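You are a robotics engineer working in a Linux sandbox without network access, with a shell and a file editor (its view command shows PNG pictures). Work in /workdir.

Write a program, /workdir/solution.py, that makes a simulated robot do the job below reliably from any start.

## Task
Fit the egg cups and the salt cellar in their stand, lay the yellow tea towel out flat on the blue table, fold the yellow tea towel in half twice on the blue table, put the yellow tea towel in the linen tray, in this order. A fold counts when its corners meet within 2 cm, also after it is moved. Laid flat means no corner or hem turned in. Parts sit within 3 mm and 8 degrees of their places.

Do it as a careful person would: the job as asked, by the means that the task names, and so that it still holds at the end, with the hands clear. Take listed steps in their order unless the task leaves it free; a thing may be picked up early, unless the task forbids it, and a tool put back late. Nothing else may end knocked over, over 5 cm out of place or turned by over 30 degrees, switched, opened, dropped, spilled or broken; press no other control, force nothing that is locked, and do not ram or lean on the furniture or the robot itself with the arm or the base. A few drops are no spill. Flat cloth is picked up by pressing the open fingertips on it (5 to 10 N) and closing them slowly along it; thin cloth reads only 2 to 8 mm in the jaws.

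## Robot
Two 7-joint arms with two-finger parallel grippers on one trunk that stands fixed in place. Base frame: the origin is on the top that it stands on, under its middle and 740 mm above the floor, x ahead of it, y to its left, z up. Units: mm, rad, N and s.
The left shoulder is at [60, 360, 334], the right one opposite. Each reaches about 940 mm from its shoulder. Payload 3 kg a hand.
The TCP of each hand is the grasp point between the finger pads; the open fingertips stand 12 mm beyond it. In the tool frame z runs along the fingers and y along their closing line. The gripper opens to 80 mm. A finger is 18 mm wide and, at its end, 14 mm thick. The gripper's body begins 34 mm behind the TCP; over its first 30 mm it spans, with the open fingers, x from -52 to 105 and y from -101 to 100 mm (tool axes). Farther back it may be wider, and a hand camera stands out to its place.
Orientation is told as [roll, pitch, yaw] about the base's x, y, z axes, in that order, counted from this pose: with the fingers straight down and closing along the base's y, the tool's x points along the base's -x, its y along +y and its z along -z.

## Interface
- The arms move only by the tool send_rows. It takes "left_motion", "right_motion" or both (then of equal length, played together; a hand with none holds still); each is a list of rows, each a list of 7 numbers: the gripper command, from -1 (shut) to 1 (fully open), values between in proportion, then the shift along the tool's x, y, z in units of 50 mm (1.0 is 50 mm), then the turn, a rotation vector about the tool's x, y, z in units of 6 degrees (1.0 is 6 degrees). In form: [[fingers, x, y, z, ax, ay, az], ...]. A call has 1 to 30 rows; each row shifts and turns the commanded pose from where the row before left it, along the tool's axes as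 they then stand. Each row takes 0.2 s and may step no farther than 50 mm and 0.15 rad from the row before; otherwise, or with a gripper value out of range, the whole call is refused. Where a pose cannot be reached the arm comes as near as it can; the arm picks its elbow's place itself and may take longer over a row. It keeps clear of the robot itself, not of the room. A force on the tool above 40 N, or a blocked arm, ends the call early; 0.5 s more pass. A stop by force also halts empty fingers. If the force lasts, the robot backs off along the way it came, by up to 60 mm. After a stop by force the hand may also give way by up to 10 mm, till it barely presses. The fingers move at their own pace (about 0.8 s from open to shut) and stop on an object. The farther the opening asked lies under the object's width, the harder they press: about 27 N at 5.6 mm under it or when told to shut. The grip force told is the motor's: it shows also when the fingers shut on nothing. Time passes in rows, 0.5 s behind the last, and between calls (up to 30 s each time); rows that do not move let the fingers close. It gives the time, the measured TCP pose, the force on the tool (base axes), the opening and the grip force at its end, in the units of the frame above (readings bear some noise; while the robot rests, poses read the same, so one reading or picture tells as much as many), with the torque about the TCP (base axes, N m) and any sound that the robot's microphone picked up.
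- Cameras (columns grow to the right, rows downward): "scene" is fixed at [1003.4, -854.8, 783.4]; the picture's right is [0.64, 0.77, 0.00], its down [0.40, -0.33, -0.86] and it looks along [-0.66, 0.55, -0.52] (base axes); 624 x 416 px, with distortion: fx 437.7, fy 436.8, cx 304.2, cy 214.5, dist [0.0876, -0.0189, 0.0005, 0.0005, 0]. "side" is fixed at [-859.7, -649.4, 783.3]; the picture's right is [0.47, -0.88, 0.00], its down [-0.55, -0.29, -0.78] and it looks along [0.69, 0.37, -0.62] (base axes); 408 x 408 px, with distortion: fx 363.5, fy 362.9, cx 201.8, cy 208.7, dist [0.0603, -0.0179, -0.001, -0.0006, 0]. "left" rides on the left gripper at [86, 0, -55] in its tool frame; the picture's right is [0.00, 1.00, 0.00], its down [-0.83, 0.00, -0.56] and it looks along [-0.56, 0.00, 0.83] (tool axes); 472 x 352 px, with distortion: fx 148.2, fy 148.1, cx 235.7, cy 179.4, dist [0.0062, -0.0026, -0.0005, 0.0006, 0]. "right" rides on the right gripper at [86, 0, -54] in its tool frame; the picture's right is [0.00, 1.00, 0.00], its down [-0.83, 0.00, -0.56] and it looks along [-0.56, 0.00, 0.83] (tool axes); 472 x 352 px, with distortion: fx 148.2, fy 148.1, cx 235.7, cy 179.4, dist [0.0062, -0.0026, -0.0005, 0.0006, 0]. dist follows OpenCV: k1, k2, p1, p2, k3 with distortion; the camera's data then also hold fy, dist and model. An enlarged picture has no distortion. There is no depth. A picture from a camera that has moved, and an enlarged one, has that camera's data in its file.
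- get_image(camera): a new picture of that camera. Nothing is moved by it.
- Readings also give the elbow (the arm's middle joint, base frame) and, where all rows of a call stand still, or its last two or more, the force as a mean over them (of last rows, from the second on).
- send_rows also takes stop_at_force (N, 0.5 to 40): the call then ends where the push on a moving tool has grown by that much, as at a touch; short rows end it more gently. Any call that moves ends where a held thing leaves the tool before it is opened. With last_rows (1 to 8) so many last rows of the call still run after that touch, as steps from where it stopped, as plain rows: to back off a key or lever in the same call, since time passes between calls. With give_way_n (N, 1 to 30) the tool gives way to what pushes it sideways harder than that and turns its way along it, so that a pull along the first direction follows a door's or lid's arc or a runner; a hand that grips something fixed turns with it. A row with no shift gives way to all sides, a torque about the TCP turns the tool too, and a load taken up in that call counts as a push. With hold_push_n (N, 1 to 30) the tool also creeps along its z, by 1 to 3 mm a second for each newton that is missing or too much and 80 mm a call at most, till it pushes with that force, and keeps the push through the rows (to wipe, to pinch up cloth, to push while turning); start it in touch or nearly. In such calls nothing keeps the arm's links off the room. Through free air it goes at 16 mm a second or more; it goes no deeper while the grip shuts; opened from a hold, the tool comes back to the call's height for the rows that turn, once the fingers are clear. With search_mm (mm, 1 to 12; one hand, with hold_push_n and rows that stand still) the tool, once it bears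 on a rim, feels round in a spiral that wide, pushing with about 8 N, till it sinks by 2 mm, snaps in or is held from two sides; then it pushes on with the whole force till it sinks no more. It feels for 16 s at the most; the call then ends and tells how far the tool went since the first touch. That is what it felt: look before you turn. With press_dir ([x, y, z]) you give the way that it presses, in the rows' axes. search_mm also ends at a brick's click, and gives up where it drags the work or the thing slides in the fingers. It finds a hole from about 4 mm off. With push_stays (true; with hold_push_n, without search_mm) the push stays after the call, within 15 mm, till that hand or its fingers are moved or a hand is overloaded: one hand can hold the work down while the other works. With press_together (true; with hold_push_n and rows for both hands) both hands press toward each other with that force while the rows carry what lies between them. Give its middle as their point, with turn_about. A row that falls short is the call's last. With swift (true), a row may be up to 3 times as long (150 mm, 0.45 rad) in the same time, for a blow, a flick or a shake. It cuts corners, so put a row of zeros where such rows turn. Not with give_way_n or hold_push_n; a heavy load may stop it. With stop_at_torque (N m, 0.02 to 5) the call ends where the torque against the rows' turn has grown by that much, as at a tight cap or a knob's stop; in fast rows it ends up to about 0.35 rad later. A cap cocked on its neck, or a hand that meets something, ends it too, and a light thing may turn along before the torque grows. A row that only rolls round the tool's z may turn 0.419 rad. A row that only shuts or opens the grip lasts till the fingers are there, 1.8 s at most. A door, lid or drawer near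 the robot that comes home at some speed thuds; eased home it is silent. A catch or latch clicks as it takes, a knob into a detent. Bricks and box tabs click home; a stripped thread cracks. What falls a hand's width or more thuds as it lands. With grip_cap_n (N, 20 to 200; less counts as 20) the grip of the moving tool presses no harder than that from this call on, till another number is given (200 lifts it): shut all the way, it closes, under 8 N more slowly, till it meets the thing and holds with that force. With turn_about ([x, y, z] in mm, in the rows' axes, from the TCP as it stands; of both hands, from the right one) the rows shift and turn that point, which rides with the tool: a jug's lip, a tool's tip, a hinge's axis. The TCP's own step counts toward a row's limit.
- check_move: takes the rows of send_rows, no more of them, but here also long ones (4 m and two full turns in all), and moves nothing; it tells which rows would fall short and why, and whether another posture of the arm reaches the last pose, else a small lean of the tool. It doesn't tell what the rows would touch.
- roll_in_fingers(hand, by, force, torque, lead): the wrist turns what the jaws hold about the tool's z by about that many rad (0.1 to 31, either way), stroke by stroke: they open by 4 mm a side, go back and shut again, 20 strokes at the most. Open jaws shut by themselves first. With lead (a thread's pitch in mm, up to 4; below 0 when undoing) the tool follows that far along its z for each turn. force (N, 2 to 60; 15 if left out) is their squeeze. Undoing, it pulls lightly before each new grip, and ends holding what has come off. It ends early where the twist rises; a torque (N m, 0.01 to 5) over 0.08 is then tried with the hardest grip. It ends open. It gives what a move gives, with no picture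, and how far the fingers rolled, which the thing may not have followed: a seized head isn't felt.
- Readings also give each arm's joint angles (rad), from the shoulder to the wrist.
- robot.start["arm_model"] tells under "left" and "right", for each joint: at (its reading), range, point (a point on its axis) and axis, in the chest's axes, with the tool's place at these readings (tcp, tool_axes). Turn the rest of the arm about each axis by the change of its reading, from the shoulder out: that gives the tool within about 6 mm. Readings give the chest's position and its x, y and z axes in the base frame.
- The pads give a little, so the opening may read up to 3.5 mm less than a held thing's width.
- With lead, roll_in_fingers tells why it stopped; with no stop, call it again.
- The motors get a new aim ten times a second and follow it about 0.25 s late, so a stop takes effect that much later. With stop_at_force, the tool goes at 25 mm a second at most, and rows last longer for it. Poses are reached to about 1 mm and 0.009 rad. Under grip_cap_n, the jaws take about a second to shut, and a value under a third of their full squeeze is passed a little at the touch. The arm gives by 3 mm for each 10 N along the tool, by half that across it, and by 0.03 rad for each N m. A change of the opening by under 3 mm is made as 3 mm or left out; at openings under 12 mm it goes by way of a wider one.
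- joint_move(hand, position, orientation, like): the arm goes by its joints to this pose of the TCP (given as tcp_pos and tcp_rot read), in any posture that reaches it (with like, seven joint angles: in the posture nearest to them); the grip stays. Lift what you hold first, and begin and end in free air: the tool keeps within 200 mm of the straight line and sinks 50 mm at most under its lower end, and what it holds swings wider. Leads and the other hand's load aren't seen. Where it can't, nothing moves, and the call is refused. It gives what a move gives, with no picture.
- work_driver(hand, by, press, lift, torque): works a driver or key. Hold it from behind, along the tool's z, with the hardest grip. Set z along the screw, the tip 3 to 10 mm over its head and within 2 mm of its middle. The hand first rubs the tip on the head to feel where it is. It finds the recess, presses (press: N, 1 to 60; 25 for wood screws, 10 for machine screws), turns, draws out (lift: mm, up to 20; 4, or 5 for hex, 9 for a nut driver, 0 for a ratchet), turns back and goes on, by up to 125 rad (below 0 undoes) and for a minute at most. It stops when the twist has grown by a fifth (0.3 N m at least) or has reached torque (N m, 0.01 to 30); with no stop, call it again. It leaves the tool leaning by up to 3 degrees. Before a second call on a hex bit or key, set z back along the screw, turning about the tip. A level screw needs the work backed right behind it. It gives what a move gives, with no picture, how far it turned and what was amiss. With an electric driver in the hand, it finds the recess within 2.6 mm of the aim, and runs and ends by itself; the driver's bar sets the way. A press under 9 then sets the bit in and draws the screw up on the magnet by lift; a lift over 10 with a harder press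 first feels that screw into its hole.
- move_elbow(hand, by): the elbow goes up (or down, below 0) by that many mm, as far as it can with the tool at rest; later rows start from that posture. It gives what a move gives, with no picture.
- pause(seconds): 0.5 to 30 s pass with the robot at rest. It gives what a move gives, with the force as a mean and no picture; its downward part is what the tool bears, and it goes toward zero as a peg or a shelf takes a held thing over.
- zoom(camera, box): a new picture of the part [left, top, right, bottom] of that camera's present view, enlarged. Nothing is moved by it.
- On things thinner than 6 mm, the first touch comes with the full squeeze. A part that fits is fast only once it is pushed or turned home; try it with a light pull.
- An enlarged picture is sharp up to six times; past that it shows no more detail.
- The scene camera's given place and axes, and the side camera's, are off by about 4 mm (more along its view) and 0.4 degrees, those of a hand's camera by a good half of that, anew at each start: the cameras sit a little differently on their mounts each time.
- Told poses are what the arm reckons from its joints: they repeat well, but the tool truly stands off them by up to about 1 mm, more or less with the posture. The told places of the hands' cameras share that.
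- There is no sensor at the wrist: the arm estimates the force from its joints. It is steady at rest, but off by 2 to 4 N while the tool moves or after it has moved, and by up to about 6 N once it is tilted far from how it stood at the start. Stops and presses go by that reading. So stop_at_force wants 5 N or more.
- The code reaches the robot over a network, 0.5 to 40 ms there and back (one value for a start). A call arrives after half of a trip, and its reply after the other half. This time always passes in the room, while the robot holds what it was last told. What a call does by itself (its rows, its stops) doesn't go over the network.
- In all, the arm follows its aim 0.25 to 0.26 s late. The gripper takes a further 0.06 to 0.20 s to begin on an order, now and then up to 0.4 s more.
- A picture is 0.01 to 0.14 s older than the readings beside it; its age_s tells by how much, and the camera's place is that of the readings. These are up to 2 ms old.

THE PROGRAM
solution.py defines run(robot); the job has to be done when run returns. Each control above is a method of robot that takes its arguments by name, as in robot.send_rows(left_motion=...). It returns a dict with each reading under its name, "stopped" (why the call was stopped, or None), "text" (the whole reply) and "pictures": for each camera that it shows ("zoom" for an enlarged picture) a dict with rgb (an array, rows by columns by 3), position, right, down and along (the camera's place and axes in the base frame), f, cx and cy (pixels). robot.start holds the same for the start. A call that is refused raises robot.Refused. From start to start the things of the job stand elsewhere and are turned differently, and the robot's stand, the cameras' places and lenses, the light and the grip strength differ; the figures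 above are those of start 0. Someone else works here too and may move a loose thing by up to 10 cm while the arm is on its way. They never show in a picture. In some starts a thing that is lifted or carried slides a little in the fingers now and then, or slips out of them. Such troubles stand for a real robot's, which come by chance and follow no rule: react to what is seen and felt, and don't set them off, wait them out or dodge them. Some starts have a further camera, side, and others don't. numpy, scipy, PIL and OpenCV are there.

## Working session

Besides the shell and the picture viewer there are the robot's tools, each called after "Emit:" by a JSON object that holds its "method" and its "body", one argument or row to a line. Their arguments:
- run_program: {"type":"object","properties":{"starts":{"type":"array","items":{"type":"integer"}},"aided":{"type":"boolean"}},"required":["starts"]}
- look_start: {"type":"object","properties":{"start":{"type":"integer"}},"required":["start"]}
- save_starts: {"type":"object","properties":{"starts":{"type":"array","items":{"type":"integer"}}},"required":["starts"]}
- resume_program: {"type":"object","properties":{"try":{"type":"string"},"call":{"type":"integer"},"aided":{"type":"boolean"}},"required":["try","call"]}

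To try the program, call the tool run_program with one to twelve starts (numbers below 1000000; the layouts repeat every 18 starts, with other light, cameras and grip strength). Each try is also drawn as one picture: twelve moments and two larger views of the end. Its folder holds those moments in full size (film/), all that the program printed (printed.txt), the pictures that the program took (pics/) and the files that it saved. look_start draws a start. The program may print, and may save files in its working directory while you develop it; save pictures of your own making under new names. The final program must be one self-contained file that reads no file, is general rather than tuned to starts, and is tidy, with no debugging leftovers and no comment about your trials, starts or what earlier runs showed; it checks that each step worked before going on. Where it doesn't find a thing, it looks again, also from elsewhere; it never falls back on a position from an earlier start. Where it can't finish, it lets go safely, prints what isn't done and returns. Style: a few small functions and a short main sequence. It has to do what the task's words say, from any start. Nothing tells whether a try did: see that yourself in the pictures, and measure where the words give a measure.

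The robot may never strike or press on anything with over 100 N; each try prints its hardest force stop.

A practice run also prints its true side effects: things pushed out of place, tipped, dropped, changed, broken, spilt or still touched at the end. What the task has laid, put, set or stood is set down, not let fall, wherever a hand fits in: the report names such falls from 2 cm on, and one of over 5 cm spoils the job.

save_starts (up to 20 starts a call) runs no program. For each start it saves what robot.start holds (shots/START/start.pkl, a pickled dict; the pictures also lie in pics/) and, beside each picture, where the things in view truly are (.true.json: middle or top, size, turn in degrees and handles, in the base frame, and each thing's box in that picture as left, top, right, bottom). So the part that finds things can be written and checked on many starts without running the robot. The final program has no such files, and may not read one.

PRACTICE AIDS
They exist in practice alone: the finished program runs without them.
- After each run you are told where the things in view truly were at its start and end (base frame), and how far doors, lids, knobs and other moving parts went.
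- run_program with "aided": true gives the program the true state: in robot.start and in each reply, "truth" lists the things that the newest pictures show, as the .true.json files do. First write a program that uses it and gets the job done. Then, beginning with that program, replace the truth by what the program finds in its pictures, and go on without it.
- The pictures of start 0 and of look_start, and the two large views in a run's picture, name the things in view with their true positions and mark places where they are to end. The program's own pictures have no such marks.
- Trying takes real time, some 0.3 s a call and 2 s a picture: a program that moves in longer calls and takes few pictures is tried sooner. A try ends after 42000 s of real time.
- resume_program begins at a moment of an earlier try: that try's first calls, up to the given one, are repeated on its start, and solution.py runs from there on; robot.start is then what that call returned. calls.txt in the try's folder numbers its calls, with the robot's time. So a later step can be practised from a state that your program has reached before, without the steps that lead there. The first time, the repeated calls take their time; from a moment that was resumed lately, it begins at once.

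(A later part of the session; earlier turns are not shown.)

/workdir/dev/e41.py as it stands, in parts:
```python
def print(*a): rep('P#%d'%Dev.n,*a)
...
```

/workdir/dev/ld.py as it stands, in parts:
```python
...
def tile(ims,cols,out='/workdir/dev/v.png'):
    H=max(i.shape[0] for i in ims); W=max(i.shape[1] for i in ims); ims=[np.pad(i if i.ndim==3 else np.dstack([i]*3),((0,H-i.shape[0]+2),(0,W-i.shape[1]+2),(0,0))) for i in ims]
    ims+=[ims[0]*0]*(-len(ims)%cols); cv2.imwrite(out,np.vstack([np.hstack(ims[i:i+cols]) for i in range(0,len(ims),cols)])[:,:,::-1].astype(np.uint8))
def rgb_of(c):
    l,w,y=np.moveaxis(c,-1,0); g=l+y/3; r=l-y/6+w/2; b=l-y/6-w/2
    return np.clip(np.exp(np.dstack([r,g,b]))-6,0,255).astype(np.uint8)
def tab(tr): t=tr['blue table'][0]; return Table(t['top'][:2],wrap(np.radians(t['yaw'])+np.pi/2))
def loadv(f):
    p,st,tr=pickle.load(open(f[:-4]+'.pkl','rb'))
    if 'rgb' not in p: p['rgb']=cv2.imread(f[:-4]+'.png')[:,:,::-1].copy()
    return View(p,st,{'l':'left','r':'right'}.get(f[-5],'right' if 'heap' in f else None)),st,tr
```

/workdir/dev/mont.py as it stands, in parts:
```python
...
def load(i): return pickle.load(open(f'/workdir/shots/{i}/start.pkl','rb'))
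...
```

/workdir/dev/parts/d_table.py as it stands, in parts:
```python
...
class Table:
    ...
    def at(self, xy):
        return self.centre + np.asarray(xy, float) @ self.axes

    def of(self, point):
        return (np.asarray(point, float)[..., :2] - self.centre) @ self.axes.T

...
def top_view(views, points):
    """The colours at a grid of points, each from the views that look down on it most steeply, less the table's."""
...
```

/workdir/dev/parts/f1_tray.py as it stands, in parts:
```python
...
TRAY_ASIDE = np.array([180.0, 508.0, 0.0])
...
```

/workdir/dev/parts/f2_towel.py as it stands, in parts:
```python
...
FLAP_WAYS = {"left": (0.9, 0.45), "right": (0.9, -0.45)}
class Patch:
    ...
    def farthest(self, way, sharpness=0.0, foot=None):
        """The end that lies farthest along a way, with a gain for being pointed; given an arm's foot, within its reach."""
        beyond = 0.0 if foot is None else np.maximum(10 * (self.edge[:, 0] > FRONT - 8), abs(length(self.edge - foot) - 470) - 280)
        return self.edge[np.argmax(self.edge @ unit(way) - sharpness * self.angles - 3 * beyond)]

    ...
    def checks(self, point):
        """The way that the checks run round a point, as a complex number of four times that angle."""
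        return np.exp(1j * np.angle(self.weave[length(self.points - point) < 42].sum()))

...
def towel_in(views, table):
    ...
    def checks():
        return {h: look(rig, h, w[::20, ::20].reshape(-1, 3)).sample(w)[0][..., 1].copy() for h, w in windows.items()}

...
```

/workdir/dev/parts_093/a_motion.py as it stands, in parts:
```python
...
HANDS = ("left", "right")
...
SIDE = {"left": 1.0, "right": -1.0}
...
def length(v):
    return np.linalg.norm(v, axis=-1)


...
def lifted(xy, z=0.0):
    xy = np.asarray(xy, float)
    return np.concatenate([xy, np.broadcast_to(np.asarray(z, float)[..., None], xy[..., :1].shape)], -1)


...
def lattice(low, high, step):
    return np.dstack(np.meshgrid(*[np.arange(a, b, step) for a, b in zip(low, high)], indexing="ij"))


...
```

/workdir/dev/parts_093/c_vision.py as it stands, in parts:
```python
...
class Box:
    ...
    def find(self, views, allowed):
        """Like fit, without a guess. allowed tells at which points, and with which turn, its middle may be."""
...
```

```bash
cd /workdir/dev; cat e41.py; cat e30.py; cat clothdev.py; cat cupdev.py; cat trace.py; cat devlib.py; cat lg.sh; cat ld.py; cat t92.py
```

```text
def print(*a): rep('P#%d'%Dev.n,*a)
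_fs=fill_stand
def fill_stand(rig,T):
    try: _fs(rig,T)
    except Trouble as e: rep('PARTS FAILED'); T.stand=true_stand(); rest(rig,T,'left')
SURVEYS=11
def stack(): c=tc(); c=c[np.argsort(c[:,2])]; return 'G%d x%s y%s z%s'%(max(eval(gaps())),S(c[:,0]-c[0,0]),S(c[:,1]-c[0,1]),S(c[:,2]))
_fo2=fold_once
def fold_once(rig,T,p):
    Dev.trace=1
    try: return _fo2(rig,T,p)
    except Trouble: Dev.trace=0; raise
_fa2=fold_again
def fold_again(rig,T,p):
    try: p=_fa2(rig,T,p)
    except Trouble: Dev.trace=0; raise
    finally: rep('F2',stack())
    return p
watch('draw_to_edge'); watch('twice_folded',lambda r,*a: Dev.tag=='load_tray' and rep('DR',stack(),S(r.corners[[0,3]])))
watch('load_tray',lambda *a: (setattr(Dev,'trace',0),rep('LD',stack())))
class Enough(BaseException): pass
_c3=Rig.call
def capped(self,name,**k):
    if Dev.n>=CAP: rep('CAP'); raise KeyError('cap')
    return _c3(self,name,**k)
Rig.call=capped; CAP=800
ROUNDS=4
watch('towel_in_tray',lambda p,v,T: rep('intray',sizes(p),'m%d'%p.misfit(TWICE_FOLDED),'curl'+S(p.curls),S(p.points.min(0)),S(p.points.max(0))))
watch('empty_tray')
def _ck(r,rig,T):
    rep('CHECK',stack()); c=tc().mean(0); old=Dev.tag; Dev.tag='loose'; look(rig,'left',square(T.at(c[:2]+[-35,35]),75,10)); Dev.tag=old
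watch('check_tray',_ck)
_run=run
@guarded
def run(robot):
    _run(robot); rig=Rig(robot); snap(rig,'end',Dev.table.tray[0],0,220); tell('END',gaps(),'t',int(Dev.time))
_dc=Rig.call
def dc(self,name,**k):
    r=_dc(self,name,**k); Dev.time=r.get('t',getattr(Dev,'time',0)); return r
Rig.call=dc
watch('take_right_edge',lambda r,rig,*a: rep('grips',rig.width('left'),rig.width('right')))
def true_tray(T):
    if 'linen tray inside' not in Dev.truth: return np.r_[T.tray]
    t=Dev.truth['linen tray inside'][0]; return np.r_[T.of(t['top']),wrap(np.radians(t["yaw"])-T.angle+np.pi/2,T.tray[1] if T.tray else 0.7,np.pi)]
def sizes(p): c=p.corners; return S([length(c[i]-c[i-1]) for i in range(4)])
def w_survey(p,rig,T,hands=HANDS,*a,**k):
    c=tc()
    if len(hands)<2: return
    if p.area>.62*TOWEL.prod():
        k=[np.argmin(length(c[:,:2]-x)) for x in p.corners]; log('corners',S(c))
        rep('F#%d'%Dev.n,'z'+S(c[k,2]),'off'+S(length(c[k,:2]-p.corners)),'tip'+S(length(p.tips-p.corners)),'m%d'%p.misfit(TOWEL),'FLAT'*bool(p.is_flat()))
    else: rep('sv#%d'%Dev.n,'A%.2f'%(p.area/TOWEL.prod()),*([sizes(p),'m%d'%min(p.misfit(TWICE_FOLDED),p.misfit(ONCE_FOLDED))] if 'fold' in Dev.tag or 'load' in Dev.tag else []))
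watch('survey',w_survey)
watch('pinch',lambda r,rig,T,spots,*a,**k: rep('p'+Dev.tag.replace('pinch_','')[:3],*['%s%s/%d'%(h[0],rig.width(h),rig.state[h+'_grip_force']) if rig.width(h)>1.2 else h[0]+'X' for h in spots]))
watch('stretch',lambda r,*a: rep('span',int(r)))
_pt=pinch_tip
def pinch_tip(rig,T,h,p,tip,*a):
    log('tip',S(tip)); rep('e%d a%d'%(length(tc()[:,:2]-tip).min(),np.degrees(p.angles[length(p.edge-tip).argmin()]))); return _pt(rig,T,h,p,tip,*a)
watch('pinch_tip'); watch('stroke',lambda r,*a: rep('ramp' if len(a)<6 else 'in')); watch('lay_out',lambda *a: rep('out'))
watch('see_tray',lambda r,rig,T: log('tray',S(np.r_[T.tray]*[1,1,57.3]),'err',F1((np.r_[T.tray]-true_tray(T))*[1,1,57.3])))
watch('slide_tray',lambda r,rig,T,*a: rep('tray #%d'%Dev.n,S(true_tray(T)*[1,1,57.3])))
watch('check_cameras',lambda r,rig,T: rep('cam',*[F1(rig.camera_error[h]) for h in HANDS]))
def w_pm(rig,T,p):
    c=tc()[:,:2]; m=[(c[i]+c[i-1])/2 for i in range(4)]; log('mid err',F1(nearest(np.array(m),p.near)-p.near),F1(nearest(np.array(m),p.far)-p.far)); return _pm(rig,T,p)
_pm=pinch_middle; pinch_middle=w_pm
def close_ups(rig,T,tag):
    old=Dev.tag; Dev.tag=tag; c=tc()
    m=c.mean(0)[:2]; h=min(HANDS,key=lambda h: length(T.of(rig.aim[h])-m))
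    if rig.aim[h][2]>200: look(rig,h,square(T.at(m),50,8))
    Dev.tag=old
_fo=fold_once
def fold_once(rig,T,p):
    try: return _fo(rig,T,p)
    finally: rep('FOLD1',S(sorted(eval(gaps()))[:2])); log(S(tc()))
watch('load_tray',lambda r,rig,T: (snap(rig,'loaded',T.tray[0],0,220),0))
for n in 'fetch_towel hold_corners upper_flap lay_out_by_flap pinch_corners pinch_middle take_right_edge hang_over_edge grip_edge fold_once fold_again drop_towel'.split(): watch(n)
_rd=relay_by_diagonal
def relay_by_diagonal(rig,T,p,s): rep('DIAG',s[0]); return _rd(rig,T,p,s)
watch('relay_by_diagonal')
watch('flatten',lambda r,rig,*a,**k: snap(rig,'flat'))
_ft=find_table
def find_table(rig): Dev.table=_ft(rig); return Dev.table
def truth_of(kind): return np.array([t['centre'] for t in Dev.truth['banded egg cup' if kind is CUP else 'blue salt cellar']])
def true_stand(): t=Dev.truth['egg cup stand'][0]; return np.array(t['centre'][:2]),np.radians(t['yaw'])
def perr(kind,xy): P=truth_of(kind)[:,:2]; return (nearest(P,xy)-xy)
def F1(a): return str(np.round(np.asarray(a,float),1).tolist()).replace(' ','')
def w_sp(st,rig,T,*a):
    rep('survey #%d t%d'%(Dev.n,rig.state['t']),st.whole,'stand',S(st.stand[0]-true_stand()[0]),'seated',len(st.seated),*['%s%d'%(('c' if p.kind is CUP else 's')+'L'*(p.lie is not None),length(perr(p.kind,p.xy))) for p in st.loose+st.fallen])
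watch('survey_parts',w_sp)
watch('look_closely',lambda r,rig,h,p,reach: log('close',F1(perr(p.kind,r)),F1(r-p.xy)))
watch('take_part',lambda r,rig,p,re: log('took',re.hand,'cost',int(re.cost),'w',rig.width(re.hand)))
watch('round_edge',lambda r,v,g,reach,z,rad,*a: log('edge',rad,F1(r-g),'true',F1(nearest(holes_of(true_stand(),CUP if rad>15 else SALT),r)-r if z==STAND_TOP else perr(CUP if rad>15 else SALT,r))))
watch('refit_stand',lambda r,rig,h,st: log('refit',F1(st.stand[0]-true_stand()[0]),F1(np.degrees(wrap(st.stand[1]-true_stand()[1],0,np.pi/2)))))
def w_seat(r,rig,st,kind,re):
    P=truth_of(kind); k=np.argmin(length(P[:,:2]-re.low[:2])); rep('seat #%d'%Dev.n,re.hand[0],'p%.1f'%length(re.low[4:]),len(st.seated),'off %.0f z%d'%(length(holes_of(true_stand(),kind)-P[k,:2]).min(),P[k,2]))
watch('seat_part',w_seat)
watch('set_down',lambda r,rig,h,kind,low: rep('set_down #%d'%Dev.n,h[0],'p%.1f'%length(low[4:])))
watch('ease_stand',lambda r,rig,T,st: log("eased",T.eased))
_mp=move_part
def move_part(rig,T,st,part,moves):
    moves=sorted(moves,key=lambda m:m[0]); log('options',[(t.hand[0],round(length(t.low[4:]),1),round(length(p.low[4:]),1),int(min(t.cost,999)),int(min(p.cost,999)),d) for c,t,p,d in moves[:6]])
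    r=_mp(rig,T,st,part,moves)
    if not r: rep('no move',S(T.of(part.xy)))
    return r
watch('move_part'); watch('pick_up_fallen')
_fl=Kind.fit_lying
def fit_lying(self,V,g):
    l,s=_fl(self,V,g); t=min(Dev.truth['banded egg cup' if self is CUP else 'blue salt cellar'],key=lambda t:length(t['centre']-l[:3]))
    rep('lie',self.name[-3:],S(Dev.table.of(l)),'%.2f'%s,'err',S(l[:3]-t['centre']),'h%d'%np.degrees(wrap(l[3]-np.radians(t['yaw']+90),0,np.pi)),'rise %d/%d'%(np.degrees(l[4]),90-t['tilt'])); return l,s
Kind.fit_lying=fit_lying
watch('travel',lambda r,*a: r or log('NO WAY'))
def print(*a): rep('P#%d'%Dev.n,*a)
_c2=Rig.call
def traced(self,name,**k):
    r=_c2(self,name,**k)
    if getattr(Dev,'trace',0) and name=='send_rows': log('   C',S(tc()))
    return r
Rig.call=traced

# ======================= development only
import os, time, builtins, traceback, pickle
np.set_printoptions(precision=1, suppress=True, linewidth=200, formatter={'float': lambda v: '%.1f' % v, 'int': lambda v: '%d' % v})
def log(*a):
    with open('log.txt', 'a') as f: builtins.print(*a, file=f)
def rep(*a):
    log('REP',*a)
    with open('rep.txt','a') as f: builtins.print(*a,file=f)
def S(a): return str(np.round(np.asarray(a,float)).astype(int).tolist()).replace(' ','')
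try: START = int(os.getcwd().split('start')[-1])
except Exception: START = 0
VAR = START // 18
class Dev:
    truth = {}; n = 0; t0 = time.time(); k = 0; tag = ''; table = None; cams = {}
def note_truth(r):
    for name in {t['name'] for t in r.get('truth') or []}:
        Dev.truth[name] = [t for t in r['truth'] if t['name'] == name]
_call = Rig.call
def dev_call(self, name, **k):
    t = time.time(); r = _call(self, name, **k); note_truth(r); Dev.n += 1
    if name == 'check_move':
        if 'short' in r['text']: log('#%d' % Dev.n, 'check', r['text'][:260].replace('\n', ' | '))
    elif name in ('zoom','get_image'):
        p=next(iter(r['pictures'].values())) if name=='get_image' else r['pictures']['zoom']; Dev.k+=1; f='s%02d_%s_%s'%(Dev.k,Dev.tag,k['camera'][0])
        cv2.imwrite(f+'.png',np.ascontiguousarray(p['rgb'][:,:,::-1])); log('#%d'%Dev.n,f)
        pickle.dump(({a:b for a,b in p.items() if a!='rgb'},{a:b for a,b in self.state.items() if a not in('pictures','truth')},dict(Dev.truth)),open(f+'.pkl','wb'))
    elif 'left_tcp_pos' in r:
        hs = [h for h in HANDS if h + '_motion' in k or k.get('hand') == h] or list(HANDS); T=Dev.table
        def P(h):
            m=self.measured(h); return np.r_[T.of(m),m[2],np.degrees(m[3]-T.angle),np.degrees(m[4:]@T.axes.T)] if T else np.r_[m[:3],np.degrees(m[3:])]
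        log('#%d' % Dev.n, name[:9], 't', r['t'], *['%s %s F%s w%s/%s q%s e%s' % (h[0], P(h), S(r[h + '_wrist_force']), r[h + '_width'], r[h + '_grip_force'], str([round(float(v), 2) for v in r[h + '_joint angles']]).replace(' ', ''), S(r[h + '_elbow'])) for h in hs],
            (r['stopped'] or '')[:90], *[(a, r[a]) for a in r if name!='move_elbow' and any(w in a for w in('reach','short','sound','heard'))])
        if r['stopped'] and 'its limit' in r['stopped']: rep('!%s #%d'%(r['stopped'].split(' at ')[1][:5],Dev.n),Dev.tag)
    return r
Rig.call = dev_call
def snap(rig, tag, xy=(190,100), z=0, r=380, cam='scene'):
    old=Dev.tag; Dev.tag=tag
    if cam not in Dev.cams: Dev.cams[cam] = rig.robot.start['pictures'].get(cam) or rig.call('get_image', camera=cam)['pictures'][cam]
    p = Dev.cams[cam]; d = np.r_[Dev.table.at(xy),z] - p['position']; z = d @ p['along']; u = p['f'] * (d @ p['right']) / z + p['cx']; v = p['f'] * (d @ p['down']) / z + p['cy']; w = p['f'] * r / z
    H, W = p['rgb'].shape[:2]; w=min(w,W/2); u=np.clip(u,w,W-w); v=np.clip(v,w*H/W,H-w*H/W)
    rig.call('zoom', camera=cam, box=[float(u - w), float(v - w * H / W), float(u + w), float(v + w * H / W)]); Dev.tag=old
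def guarded(f):
    def run(robot):
        note_truth(robot.start)
        try: f(robot)
        except Exception as e:
            log(traceback.format_exc()); rep('EXC #%d'%Dev.n, repr(e)[:150], [x.name for x in traceback.extract_tb(e.__traceback__)][2:])
        log('REAL', int(time.time() - Dev.t0))
    return run
def true_table():
    t=Dev.truth['blue table'][0]; Dev.table=Table(t['top'][:2],wrap(np.radians(t['yaw'])+np.pi/2)); return Dev.table
def tw(): return Dev.truth['yellow tea towel'][0]
def tc(): c=np.array(tw()['own_corners']); return np.c_[Dev.table.of(c),c[:,2]]
def tell(tag,*more):
    if 'yellow tea towel' not in Dev.truth: return rep(tag,*more)
    c=tc(); rep(tag,'#%d'%Dev.n,tw()['lies_open'],'top',int(tw()['top_z']),S([length(c[i]-c[i-1]) for i in range(4)]),*more); log('corners',S(c))
def gaps(): c=tc(); return S([length(c[i]-c[j]) for i,j in((0,3),(1,2),(0,1),(2,3),(0,2),(1,3))])
def watch(name,after=None):
    f=globals()[name]
    def g(*a,**k):
        old=Dev.tag; Dev.tag=name if name not in('survey','towel_on_table','pinch','stretch') else old; log('>>',name)
        try: r=f(*a,**k)
        finally: Dev.tag=old
        if after: after(r,*a,**k)
        return r
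    globals()[name]=g
#!/bin/bash
# lg.sh run start from to [keep-q]
awk -v a="#$3" -v b="#$(($4+1))" '$1==a{p=1} $1==b{p=0} p' ../runs/$1_start$2/log.txt | grep -v '^   C\|^>> travel\|^corners\|^\[\[' | sed -E "s/send_rows t [0-9.]* //; s/joint_mov t [0-9.]*/J/; s/ e\[[^]]*\]//g; $([ -z "$5" ] && echo 's/ q\[[^]]*\]//g;') s/([0-9]{2})\.[0-9]([] ])/\1\2/g" | cut -c1-${6:-200}
import glob,pickle,json,sys
for _f in sorted(glob.glob('/workdir/dev/parts/*.py')): exec(compile(open(_f).read(),_f,'exec'))
np.set_printoptions(precision=2,suppress=True,linewidth=200)
def tile(ims,cols,out='/workdir/dev/v.png'):
    H=max(i.shape[0] for i in ims); W=max(i.shape[1] for i in ims); ims=[np.pad(i if i.ndim==3 else np.dstack([i]*3),((0,H-i.shape[0]+2),(0,W-i.shape[1]+2),(0,0))) for i in ims]
    ims+=[ims[0]*0]*(-len(ims)%cols); cv2.imwrite(out,np.vstack([np.hstack(ims[i:i+cols]) for i in range(0,len(ims),cols)])[:,:,::-1].astype(np.uint8))
def rgb_of(c):
    l,w,y=np.moveaxis(c,-1,0); g=l+y/3; r=l-y/6+w/2; b=l-y/6-w/2
    return np.clip(np.exp(np.dstack([r,g,b]))-6,0,255).astype(np.uint8)
def tab(tr): t=tr['blue table'][0]; return Table(t['top'][:2],wrap(np.radians(t['yaw'])+np.pi/2))
def loadv(f):
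    p,st,tr=pickle.load(open(f[:-4]+'.pkl','rb'))
    if 'rgb' not in p: p['rgb']=cv2.imread(f[:-4]+'.png')[:,:,::-1].copy()
    return View(p,st,{'l':'left','r':'right'}.get(f[-5],'right' if 'heap' in f else None)),st,tr
from ld import *
import re
ims=[]
for d in sorted(sum([glob.glob('/workdir/runs/%s_start*/'%r) for r in sys.argv[1:]],[])):
    try: L=open(d+'log.txt').read()
    except: continue
    out=[]
    for m in re.finditer('REP out',L):
        n=re.findall(r'#(\d+) (s\d+_\w*_[lr])\n',L[m.start():])[:2]
        if len(n)<2: continue
        kind='f' if L.rfind('>> lay_out_by_flap',0,m.start())>L.rfind('>> pinch_corners',0,m.start()) else 'c'
        if kind=='f' and L.rfind('REP DIAG',0,m.start())>L.rfind('>> upper_flap',0,m.start()): kind='d'
        p,st,tr=pickle.load(open(d+n[0][1]+'.pkl','rb')); T=tab(tr); t=tr['yellow tea towel'][0]; c=np.array(t['own_corners']); c=np.c_[T.of(c),c[:,2]]
        out.append('%s(%d z%d x%d)'%(kind,t['lies_open']*100,c[:,2].min(),np.sort(c[:,0])[1]))
        if c[:,2].min()<-100 or np.sort(c[:,0])[1]>150:
            V=[loadv(d+f+'.png')[0] for _,f in n]; g=lattice((-20,-230),(460,430),2.8); P=lifted(T.at(g),3.)
            im=np.where((g[...,1:]>100),rgb_of(V[0].sample(P)[0]),rgb_of(V[1].sample(P)[0])).copy(); cv2.putText(im,d[14:17]+' '+d[-4:-1]+' '+out[-1],(2,14),0,.45,(0,0,255),1); ims.append(im)
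    print(d[14:17],d[-4:-1],*out)
tile(ims[:42],7)
```

```bash
cd /workdir/runs; for d in 094_*; do echo "== $d"; grep -E '^(F2|DR|LD|FOLD1|intray|P#|CAP|EXC|PARTS|!|no move|FLAP|upper)' $d/rep.txt | cut -c1-170 | head -14; done
```

```text
== 094_start188
EXC #251 TypeError("<lambda>() got an unexpected keyword argument 'from_scratch'") ['run', 'put_towel_away', 'g']
== 094_start192
P#37 Looking again, because the part is not in the fingers
P#208 Looking again, because the salt cellar does not go into its hole
EXC #407 TypeError("<lambda>() got an unexpected keyword argument 'from_scratch'") ['run', 'put_towel_away', 'g']
== 094_start212
P#246 Beginning again with the towel, because the towel does not lie flat
EXC #414 TypeError("<lambda>() got an unexpected keyword argument 'from_scratch'") ['run', 'put_towel_away', 'g']
== 094_start234
P#17 Looking again, because the stand is no longer where it was
P#189 Looking again, because the fingers met something on their way to an egg cup
P#220 Looking again, because the part is not in the fingers
!52 N  #287 fetch_towel
P#412 Beginning again with the towel, because the towel does not lie flat
P#479 Beginning again with the towel, because a corner of the towel cannot be picked up
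EXC #638 TypeError("<lambda>() got an unexpected keyword argument 'from_scratch'") ['run', 'put_towel_away', 'g']
== 094_start240
P#67 Looking again, because the part is not in the fingers
P#88 Looking again, because the part is not in the fingers
P#136 Looking again, because the part is not in the fingers
P#183 Looking again, because the part is not in the fingers
P#258 Looking again, because the part is not in the fingers
!49 N  #417 pinch_tip
!55 N  #419 pinch_tip
P#437 Beginning again with the towel, because the towel does not lie flat
P#556 Beginning again with the towel, because the hands do not hold the long edge of the towel
!54 N  #655 pinch_tip
!45 N  #657 pinch_tip
P#677 Beginning again with the towel, because the towel does not lie flat
CAP
CAP
== 094_start247
EXC #248 TypeError("<lambda>() got an unexpected keyword argument 'from_scratch'") ['run', 'put_towel_away', 'g']
== 094_start250
P#229 Beginning again with the towel, because the towel is not to be seen
P#247 Beginning again with the towel, because the towel is not to be seen
P#265 Beginning again with the towel, because the towel is not to be seen
P#283 Beginning again with the towel, because the towel is not to be seen
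P#299 The job is not done: the towel is not folded and in the tray
== 094_start251
EXC #249 TypeError("<lambda>() got an unexpected keyword argument 'from_scratch'") ['run', 'put_towel_away', 'g']
== 094_start253
EXC #312 TypeError("<lambda>() got an unexpected keyword argument 'from_scratch'") ['run', 'put_towel_away', 'g']
== 094_start256
!58 N  #281 pinch_corners
!53 N  #282 pinch_corners
EXC #379 TypeError("<lambda>() got an unexpected keyword argument 'from_scratch'") ['run', 'put_towel_away', 'g']
== 094_start257
P#120 Looking again, because the part is not in the fingers
!56 N  #528 pinch_corners
!49 N  #590 pinch_tip
P#590 Beginning again with the towel, because stopped in row 3 (right hand): the force on the tool passed its limit at 49 N (the readings are from after the stop); the co
P#606 Beginning again with the towel, because the tray is not to be seen
P#616 Beginning again with the towel, because the tray is not to be seen
P#626 Beginning again with the towel, because the tray is not to be seen
P#636 The job is not done: the tray is not to be seen
== 094_start261
P#273 Beginning again with the towel, because the towel is not to be seen
P#292 Beginning again with the towel, because the towel is not to be seen
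P#311 Beginning again with the towel, because the towel is not to be seen
P#330 Beginning again with the towel, because the towel is not to be seen
P#346 The job is not done: the towel is not folded and in the tray
```

```bash
cd /workdir/dev; cat > t95.py <<'E'
from ld import *
import re
ims=[]
for d in sorted(sum([glob.glob('/workdir/runs/%s_start*/'%r) for r in sys.argv[1:]],[])):
    try: L=open(d+'log.txt').read()
    except: continue
    for m in re.finditer('>> upper_flap',L):
        seg=L[m.start():]; seg=seg[:seg.find('>> lay_out_by_flap')]
        fs=re.findall(r'#\d+ (s\d+_upper_flap_s)\n',seg)
        V=[loadv(d+f+'.png') for f in fs]; T=tab(V[0][2]); st=V[0][1]
        after=L[m.start():]
        hand=re.search(r'>> lay_out_by_flap\n#\d+ send_rows t [\d.]+ ([lr])',after).group(1)
        o=after.find('REP out'); res='-'
        if o>0 and 'Beginning' not in after[:o]:
            n=re.findall(r'#(\d+) (s\d+_\w*_[lr])\n',after[o:])[:1]
            if n:
                p,s2,tr=pickle.load(open(d+n[0][1]+'.pkl','rb')); t=tr['yellow tea towel'][0]; c=np.array(t['own_corners']); c=np.c_[T.of(c),c[:,2]]
                res='%d z%d x%d'%(t['lies_open']*100,c[:,2].min(),np.sort(c[:,0])[1])
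        g=lattice((0,-230),(420,430),2.0); P=lifted(T.at(g),3.)
        col,seen=top_view([v[0] for v in V],P)
        im=np.clip(np.dstack([col[...,1]*110+40]*3),0,255).astype(np.uint8); im[~seen]=(0,0,120); im=im.copy()
        c=np.array(V[0][2]['yellow tea towel'][0]['own_corners'])
        for x in T.of(c): cv2.circle(im,(int((x[1]+230)/2),int(x[0]/2)),3,(255,0,0),1)
        cv2.putText(im,d[14:17]+' '+d[-4:-1]+' '+hand+' '+res,(2,14),0,.45,(0,255,0),1); ims.append(im)
        print(d[14:17],d[-4:-1],len(fs),hand,res)
tile(ims[:24],4)
E
python3 t95.py 094
```

```text
094 188 2 r 84 z-56 x94
094 192 2 r 79 z-76 x113
094 212 2 l 43 z-72 x273
094 212 2 r 85 z-68 x101
094 234 2 l 44 z-72 x172
094 234 2 l 86 z-52 x86
094 240 2 l 26 z-70 x354
094 240 2 l -
094 240 2 r 56 z-53 x215
094 240 2 l -
094 247 2 r 77 z-110 x148
094 250 2 l 19 z-739 x286
094 251 2 r 83 z-61 x97
094 253 2 r 81 z-65 x109
094 256 2 r 84 z-46 x102
094 257 2 l 79 z-72 x136
094 261 2 r 18 z-739 x395
```

View /workdir/dev/v.png

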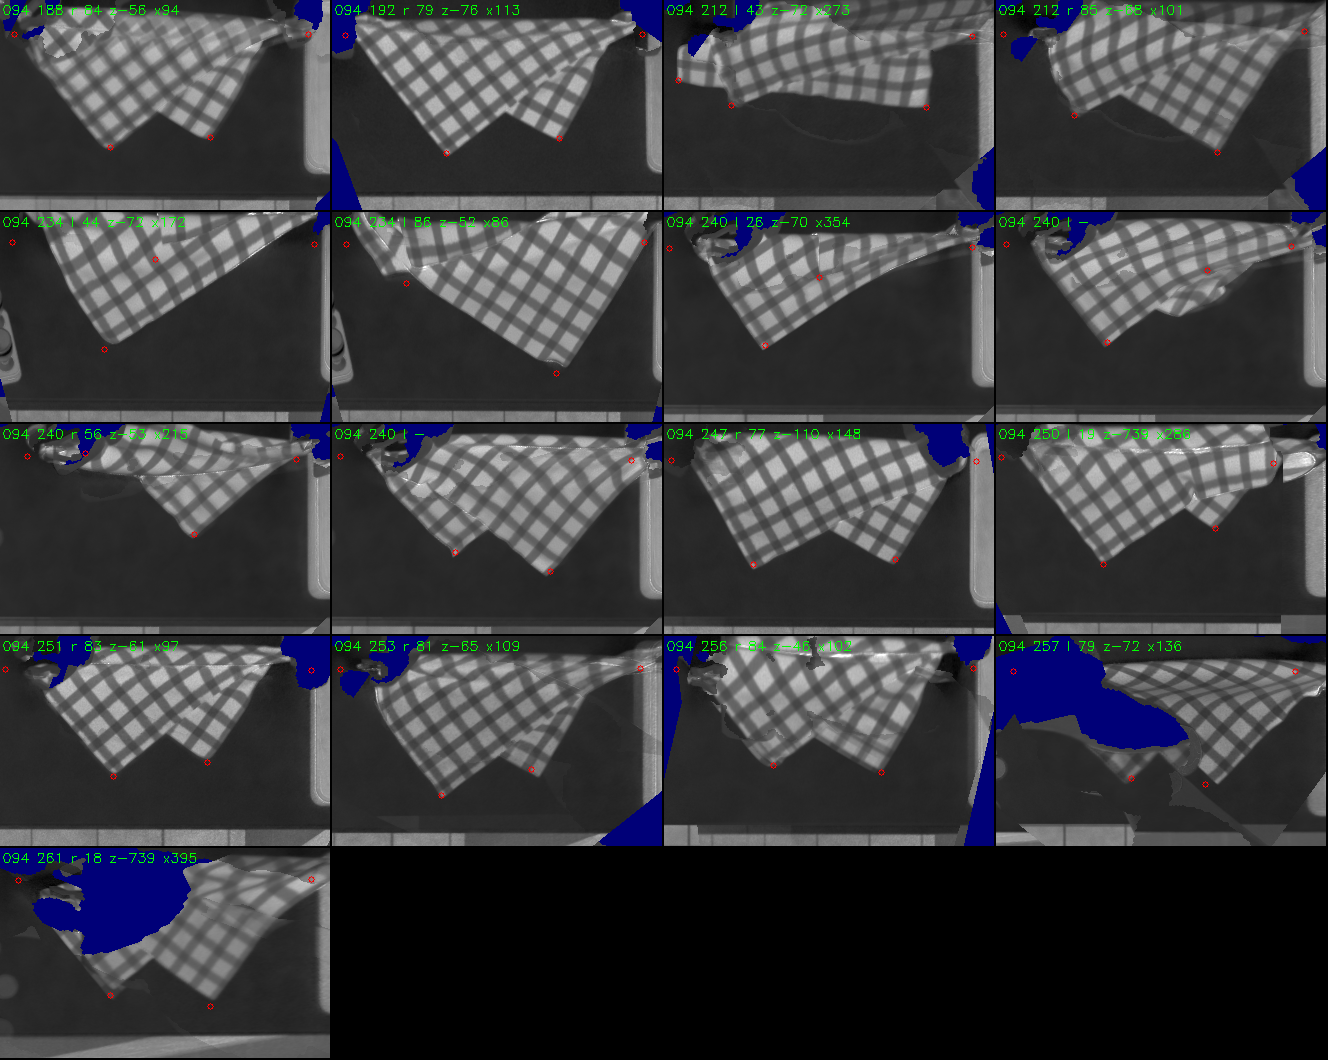

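```bash
cd /workdir/dev; python3 t95.py 093 088 | tr '\n' ';'
```

```text
088 204 2 l 71 z-155 x211;088 205 2 r 83 z-51 x98;088 212 2 r 77 z-66 x146;088 215 2 r 83 z-49 x94;088 216 2 r 85 z-78 x111;088 218 2 r 84 z-62 x100;088 220 2 r 86 z-64 x94;088 226 2 r 80 z-69 x103;088 227 2 l 88 z-54 x90;088 229 2 r 83 z-65 x99;088 229 2 r 86 z-60 x107;088 231 2 r 84 z-65 x107;088 235 2 l 78 z-90 x146;093 234 2 r 87 z-58 x95;093 234 2 l 86 z-66 x100;093 236 2 l 87 z-51 x89;093 237 2 l 81 z-52 x122;093 239 2 l 82 z-98 x132;093 242 2 l 86 z-56 x94;093 242 2 l 73 z-99 x223;093 243 2 l 76 z-141 x179;093 246 2 r 88 z-44 x84;093 247 2 r 78 z-120 x161;093 247 2 l 80 z-75 x149;093 250 2 l 87 z-62 x94;093 251 2 l 81 z-55 x118;093 253 2 l 81 z-89 x123;093 253 2 l 86 z-56 x89;
```

View /workdir/dev/v.png

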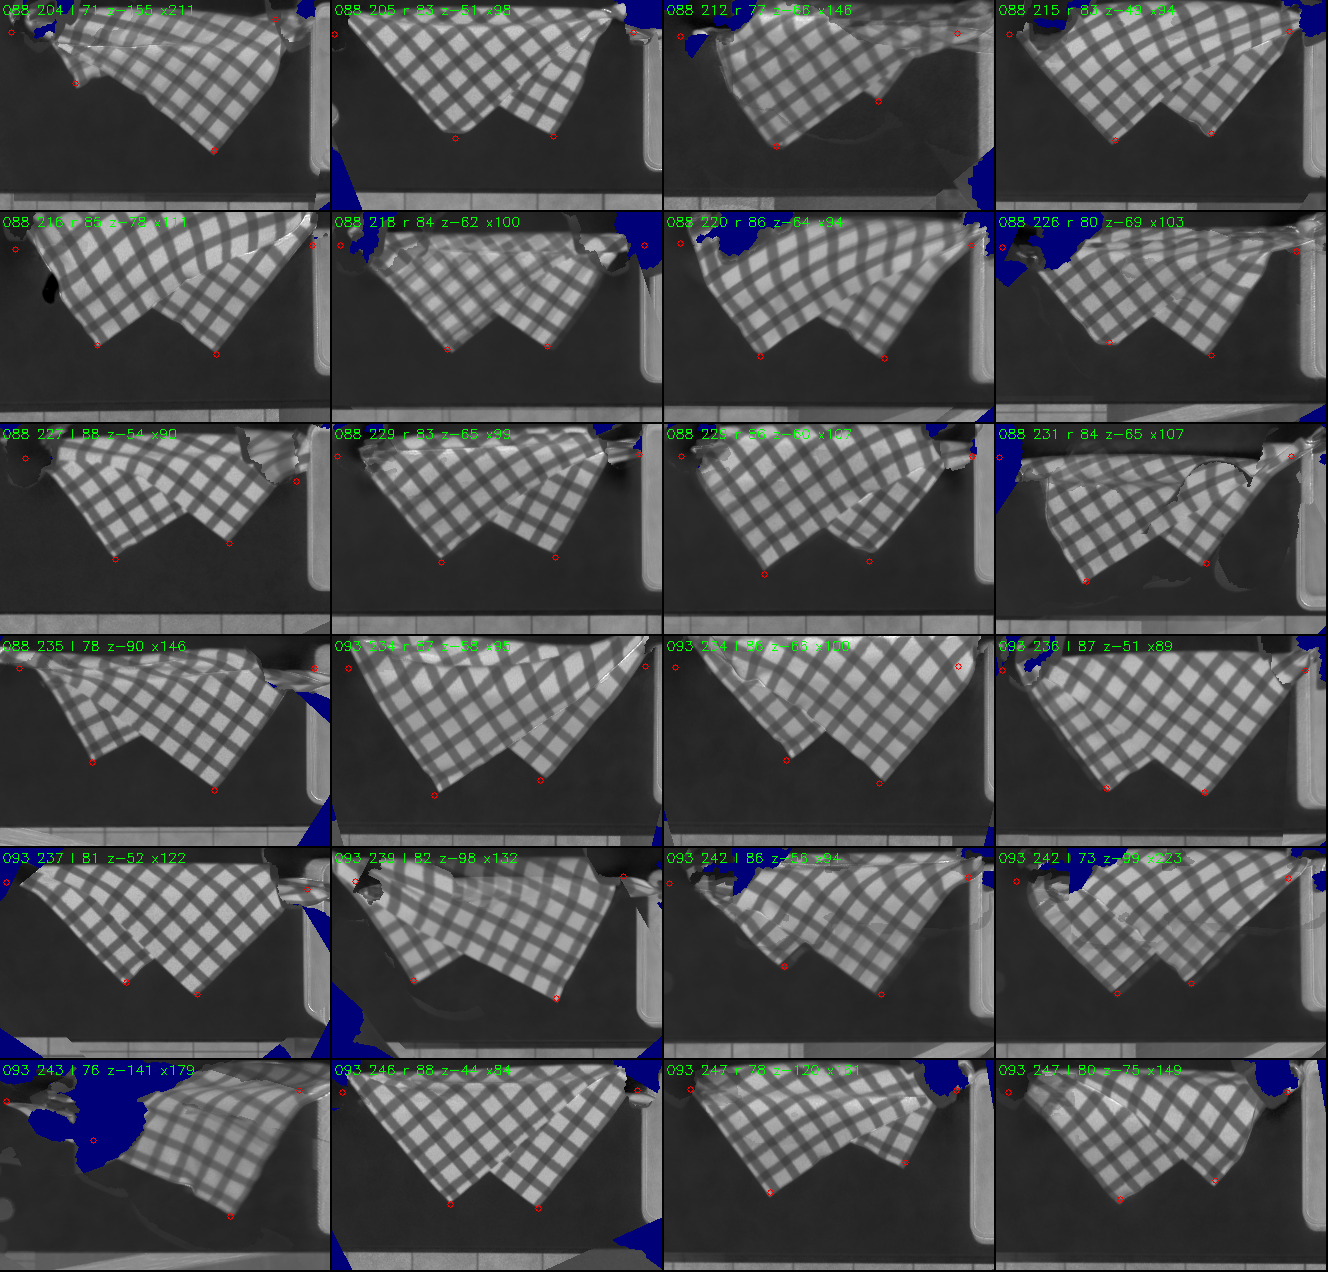

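```bash
cd /workdir/dev; cat > t96.py <<'E'
from ld import *
import re
rows=[]
for d in sorted(glob.glob('/workdir/runs/0[4-9]*_start*/')):
    try: L=open(d+'log.txt').read()
    except: continue
    for m in re.finditer('>> upper_flap',L):
      try:
        seg=L[m.start():]; seg=seg[:seg.find('>> lay_out_by_flap')]
        fs=re.findall(r'#\d+ (s\d+_upper_flap_s)\n',seg)
        if not fs: continue
        V=[loadv(d+f+'.png') for f in fs]; tr=V[0][2]; T=tab(tr); st=V[0][1]
        T.tray=(TRAY_ASIDE[:2],0.0); t=tr['egg cup stand'][0]; T.stand=np.array(t['centre'][:2]),np.radians(t['yaw'])
        after=L[m.start():]
        hand=re.search(r'>> lay_out_by_flap\n#\d+ send_rows t [\d.]+ ([lr])',after).group(1)
        o=after.find('REP out'); res=(-1,0,0)
        if o>0 and 'Beginning' not in after[:o]:
            n=re.findall(r'#(\d+) (s\d+_\w*_[lr])\n',after[o:])[:1]
            if n:
                p,s2,tr2=pickle.load(open(d+n[0][1]+'.pkl','rb')); t=tr2['yellow tea towel'][0]; c=np.array(t['own_corners']); c=np.c_[T.of(c),c[:,2]]
                res=(int(t['lies_open']*100),int(c[:,2].min()),int(np.sort(c[:,0])[1]))
        out=[]
        for VV in ([v[0] for v in V],[v[0] for v in V if v[0].size[0]!=v[0].size[1]]):
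            patch=towel_in(VV,T)
            tips={h: patch.farthest(FLAP_WAYS[h], 22.0) for h in HANDS}
            mid=(tips["left"] + tips["right"]) / 2 - [130, 0]
            ov=patch.checks(mid)
            dd=[abs(patch.checks(tips[h] - [48, -14 * SIDE[h]]) - ov) for h in HANDS]
            reach=[patch.points[SIDE[h]*(patch.points[:,1]-90)>70,0].max(initial=0) for h in HANDS]
            out+=[round(dd[1]-dd[0],2),int(reach[0]-reach[1]),int((length(patch.points-mid)<42).sum()/13.85)]
        rows.append((d[14:17],d.split('start')[1][:-1],hand,res,out)); print(*rows[-1])
      except Exception as e: print(d,repr(e)[:50])
pickle.dump(rows,open('flaps.pkl','wb'))
E
python3 t96.py > flaps.txt; wc -l flaps.txt; awk '{printf "%s; ", $0}' flaps.txt | tr -d ',()[]' | cut -c1-7000
```

```text
65 flaps.txt
087 202 r -1 0 0 np.float64-1.28 -28 99 np.float64-1.04 -20 42; 087 204 r 96 1 18 np.float64-1.21 -12 98 np.float64-1.18 -12 98; 087 204 l 89 1 22 np.float640.96 -22 99 np.float640.91 -22 100; 087 205 r -1 0 0 np.float64-0.21 -68 99 np.float640.07 130 0; 087 205 r 94 1 31 np.float64-1.38 -38 100 np.float64-1.79 186 0; 087 206 r 91 5 29 np.float64-0.83 -22 100 np.float64-0.82 -22 100; 087 207 r -1 0 0 np.float64-1.05 38 99 np.float64-0.02 186 46; 087 207 l 91 1 28 np.float640.59 18 99 np.float640.01 168 23; 087 209 r 92 1 24 np.float64-1.09 -26 99 np.float64-1.19 -28 60; 087 210 r 99 2 6 np.float64-0.99 -6 100 np.float64-0.7 124 0; 087 210 l 98 5 20 np.float640.11 62 99 np.float64-0.07 132 0; 087 212 r 98 4 5 np.float64-0.66 -8 98 np.float64-0.75 106 0; 087 212 l 99 2 2 np.float640.03 -68 100 np.float64-0.57 126 0; 087 213 r 89 1 26 np.float64-1.83 -40 99 np.float64-1.76 -40 99; 087 217 l -1 0 0 np.float640.33 -104 99 np.float640.03 168 0; 087 217 r -1 0 0 np.float640.02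 -52 98 np.float64-1.67 184 0; 087 217 l 93 1 16 np.float640.31 28 99 np.float64-0.06 212 15; 087 219 r -1 0 0 np.float64-0.07 -168 98 np.float64-1.23 122 0; 087 219 l 97 1 12 np.float641.25 -14 99 np.float64-1.84 176 0; 087 221 r 99 1 20 np.float64-0.96 24 98 np.float640.07 130 98; 088 204 l 71 -155 211 np.float640.33 134 99 np.float640.98 132 98; 088 205 r 83 -51 98 np.float64-1.19 4 98 np.float64-1.35 180 25; 088 212 r 77 -66 146 np.float64-0.59 -96 98 np.float64-0.16 104 0; 088 215 r 83 -49 94 np.float64-0.54 -14 100 np.float64-0.54 -14 100; 088 216 r 85 -78 111 np.float64-1.1 12 98 np.float64-1.11 12 98; 088 218 r 84 -62 100 np.float64-0.73 -10 100 np.float64-0.99 -6 99; 088 220 r 86 -64 94 np.float64-1.2 6 100 np.float64-1.21 8 98; 088 226 r 80 -69 103 np.float64-0.76 20 99 np.float64-0.05 208 0; 088 227 l 88 -54 90 np.float640.94 -32 99 np.float640.94 -32 99; 088 229 r 83 -65 99 np.float64-1.34 -12 98 np.float64-1.31 -10 100; 088 229 r 86 -60 107 np.float64-0.8 -34 99 np.float64-0.79 -34 99; 088 231 r 84 -65 107 np.float64-1.11 -36 98 np.float64-1.13 -32 12; 088 235 l 78 -90 146 np.float641.39 54 99 np.float64-1.38 202 0; 093 234 r 87 -58 95 np.float64-0.48 -30 100 np.float64-0.48 -30 100; 093 234 l 86 -66 100 np.float640.63 54 100 np.float640.63 54 100; 093 236 l 87 -51 89 np.float640.96 8 98 np.float640.94 8 98; 093 237 l 81 -52 122 np.float640.16 22 98 np.float640.15 218 0; 093 239 l 82 -98 132 np.float641.75 36 98 np.float640.67 174 98; 093 242 l 86 -56 94 np.float640.48 56 99 np.float640.64 54 99; 093 242 l 73 -99 223 np.float640.05 -30 98 np.float640.04 -30 99; 093 243 l 76 -141 179 np.float641.03 108 99 np.float64-0.18 194 0; 093 246 r 88 -44 84 np.float64-0.57 8 99 np.float64-0.56 8 99; 093 247 r 78 -120 161 np.float64-1.47 -58 99 np.float64-1.46 -58 99; 093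 247 l 80 -75 149 np.float640.52 -36 98 np.float640.52 -36 98; 093 250 l 87 -62 94 np.float640.92 34 99 np.float640.9 34 99; 093 251 l 81 -55 118 np.float640.4 6 100 np.float640.38 6 100; 093 253 l 81 -89 123 np.float640.8 56 98 np.float64-0.11 134 0; 093 253 l 86 -56 89 np.float640.8 44 99 np.float64-0.62 146 0; 094 188 r 84 -56 94 np.float64-1.1 -20 100 np.float64-1.06 -20 99; 094 192 r 79 -76 113 np.float64-1.35 -32 99 np.float64-1.81 124 0; 094 212 l 43 -72 273 np.float640.13 2 99 np.float640.46 -214 0; 094 212 r 85 -68 101 np.float64-1.18 70 100 np.float64-0.04 120 0; 094 234 l 44 -72 172 np.float640.2 -102 99 np.float640.19 -102 99; 094 234 l 86 -52 86 np.float64-0.04 120 98 np.float64-0.04 120 98; 094 240 l 26 -70 354 np.float64-0.02 -126 98 np.float640.03 -126 98; 094 240 l -1 0 0 np.float640.88 -70 99 np.float640.05 -76 99; 094 240 r 56 -53 215 np.float64-0.11 122 99 np.float640.11 120 98; 094 240 l -1 0 0 np.float640.13 38 100 np.float640.23 38 99; 094 247 r 77 -110 148 np.float64-1.66 -10 99 np.float64-1.73 -10 99; 094 250 l 19 -739 286 np.float640.13 -68 99 np.float640.51 -70 68; 094 251 r 83 -61 97 np.float64-0.8 -30 100 np.float64-0.79 -30 100; 094 253 r 81 -65 109 np.float64-1.28 -42 99 np.float64-1.03 106 0; 094 256 r 84 -46 102 np.float64-0.83 8 98 np.float64-0.48 12 0; 094 257 l 79 -72 136 np.float640.12 196 98 np.float640.11 196 98; 094 261 r 18 -739 395 np.float64-1.44 18 58 np.float641.2 178 0; 
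```

```bash
cd /workdir; for d in shots/*; do [ -f $d/pics/000_side.png ] && echo -n "$(basename $d):y " || echo -n "$(basename $d):N "; done; echo; ls shots/0/pics; cd dev; cat > t97.py <<'E'
from ld import *
import re
ims=[]
for r,s in (('088',212),('088',226),('093',237),('093',253),('094',261),('094',257),('088',235),('094',192)):
    d='/workdir/runs/%s_start%d/'%(r,s); L=open(d+'log.txt').read()
    for f in re.findall(r'#\d+ (s\d+_upper_flap_s)\n',L)[:2]:
        v,st,tr=loadv(d+f+'.png'); T=tab(tr); im=rgb_of(v.colour); print(s,v.size,T.of(v.position))
        ims.append(cv2.resize(im,None,fx=300/im.shape[1],fy=300/im.shape[1],interpolation=cv2.INTER_AREA))
tile(ims,4)
E
python3 t97.py
```

```text
0:y 1:y 10:y 11:y 12:y 13:y 14:y 15:y 16:y 17:y 2:y 3:y 4:y 5:y 6:y 7:y 8:y 9:y 
000_left.json
000_left.png
000_left.true.json
000_right.json
000_right.png
000_right.true.json
000_scene.json
000_scene.png
000_scene.true.json
000_side.json
000_side.png
000_side.true.json
212 [408 408] [1093.54 -984.36]
212 [624 414] [ -150.4  -1177.54]
226 [624 414] [ -343.23 -1053.16]
226 [408 408] [ 632.72 -871.72]
237 [624 414] [ -374.48 -1060.94]
237 [408 408] [728.25 455.87]
253 [408 408] [ 805.89 -819.61]
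253 [624 414] [ -160.37 -1144.95]
261 [624 414] [ -343.72 -1246.13]
261 [408 408] [  753.92 -1842.01]
257 [624 414] [-306.81 -897.53]
257 [408 408] [  539.81 -1900.14]
235 [624 414] [ -392.16 -1180.59]
235 [408 408] [584.71 662.06]
192 [408 408] [959.61  63.57]
192 [624 414] [-430.7  -848.88]
```

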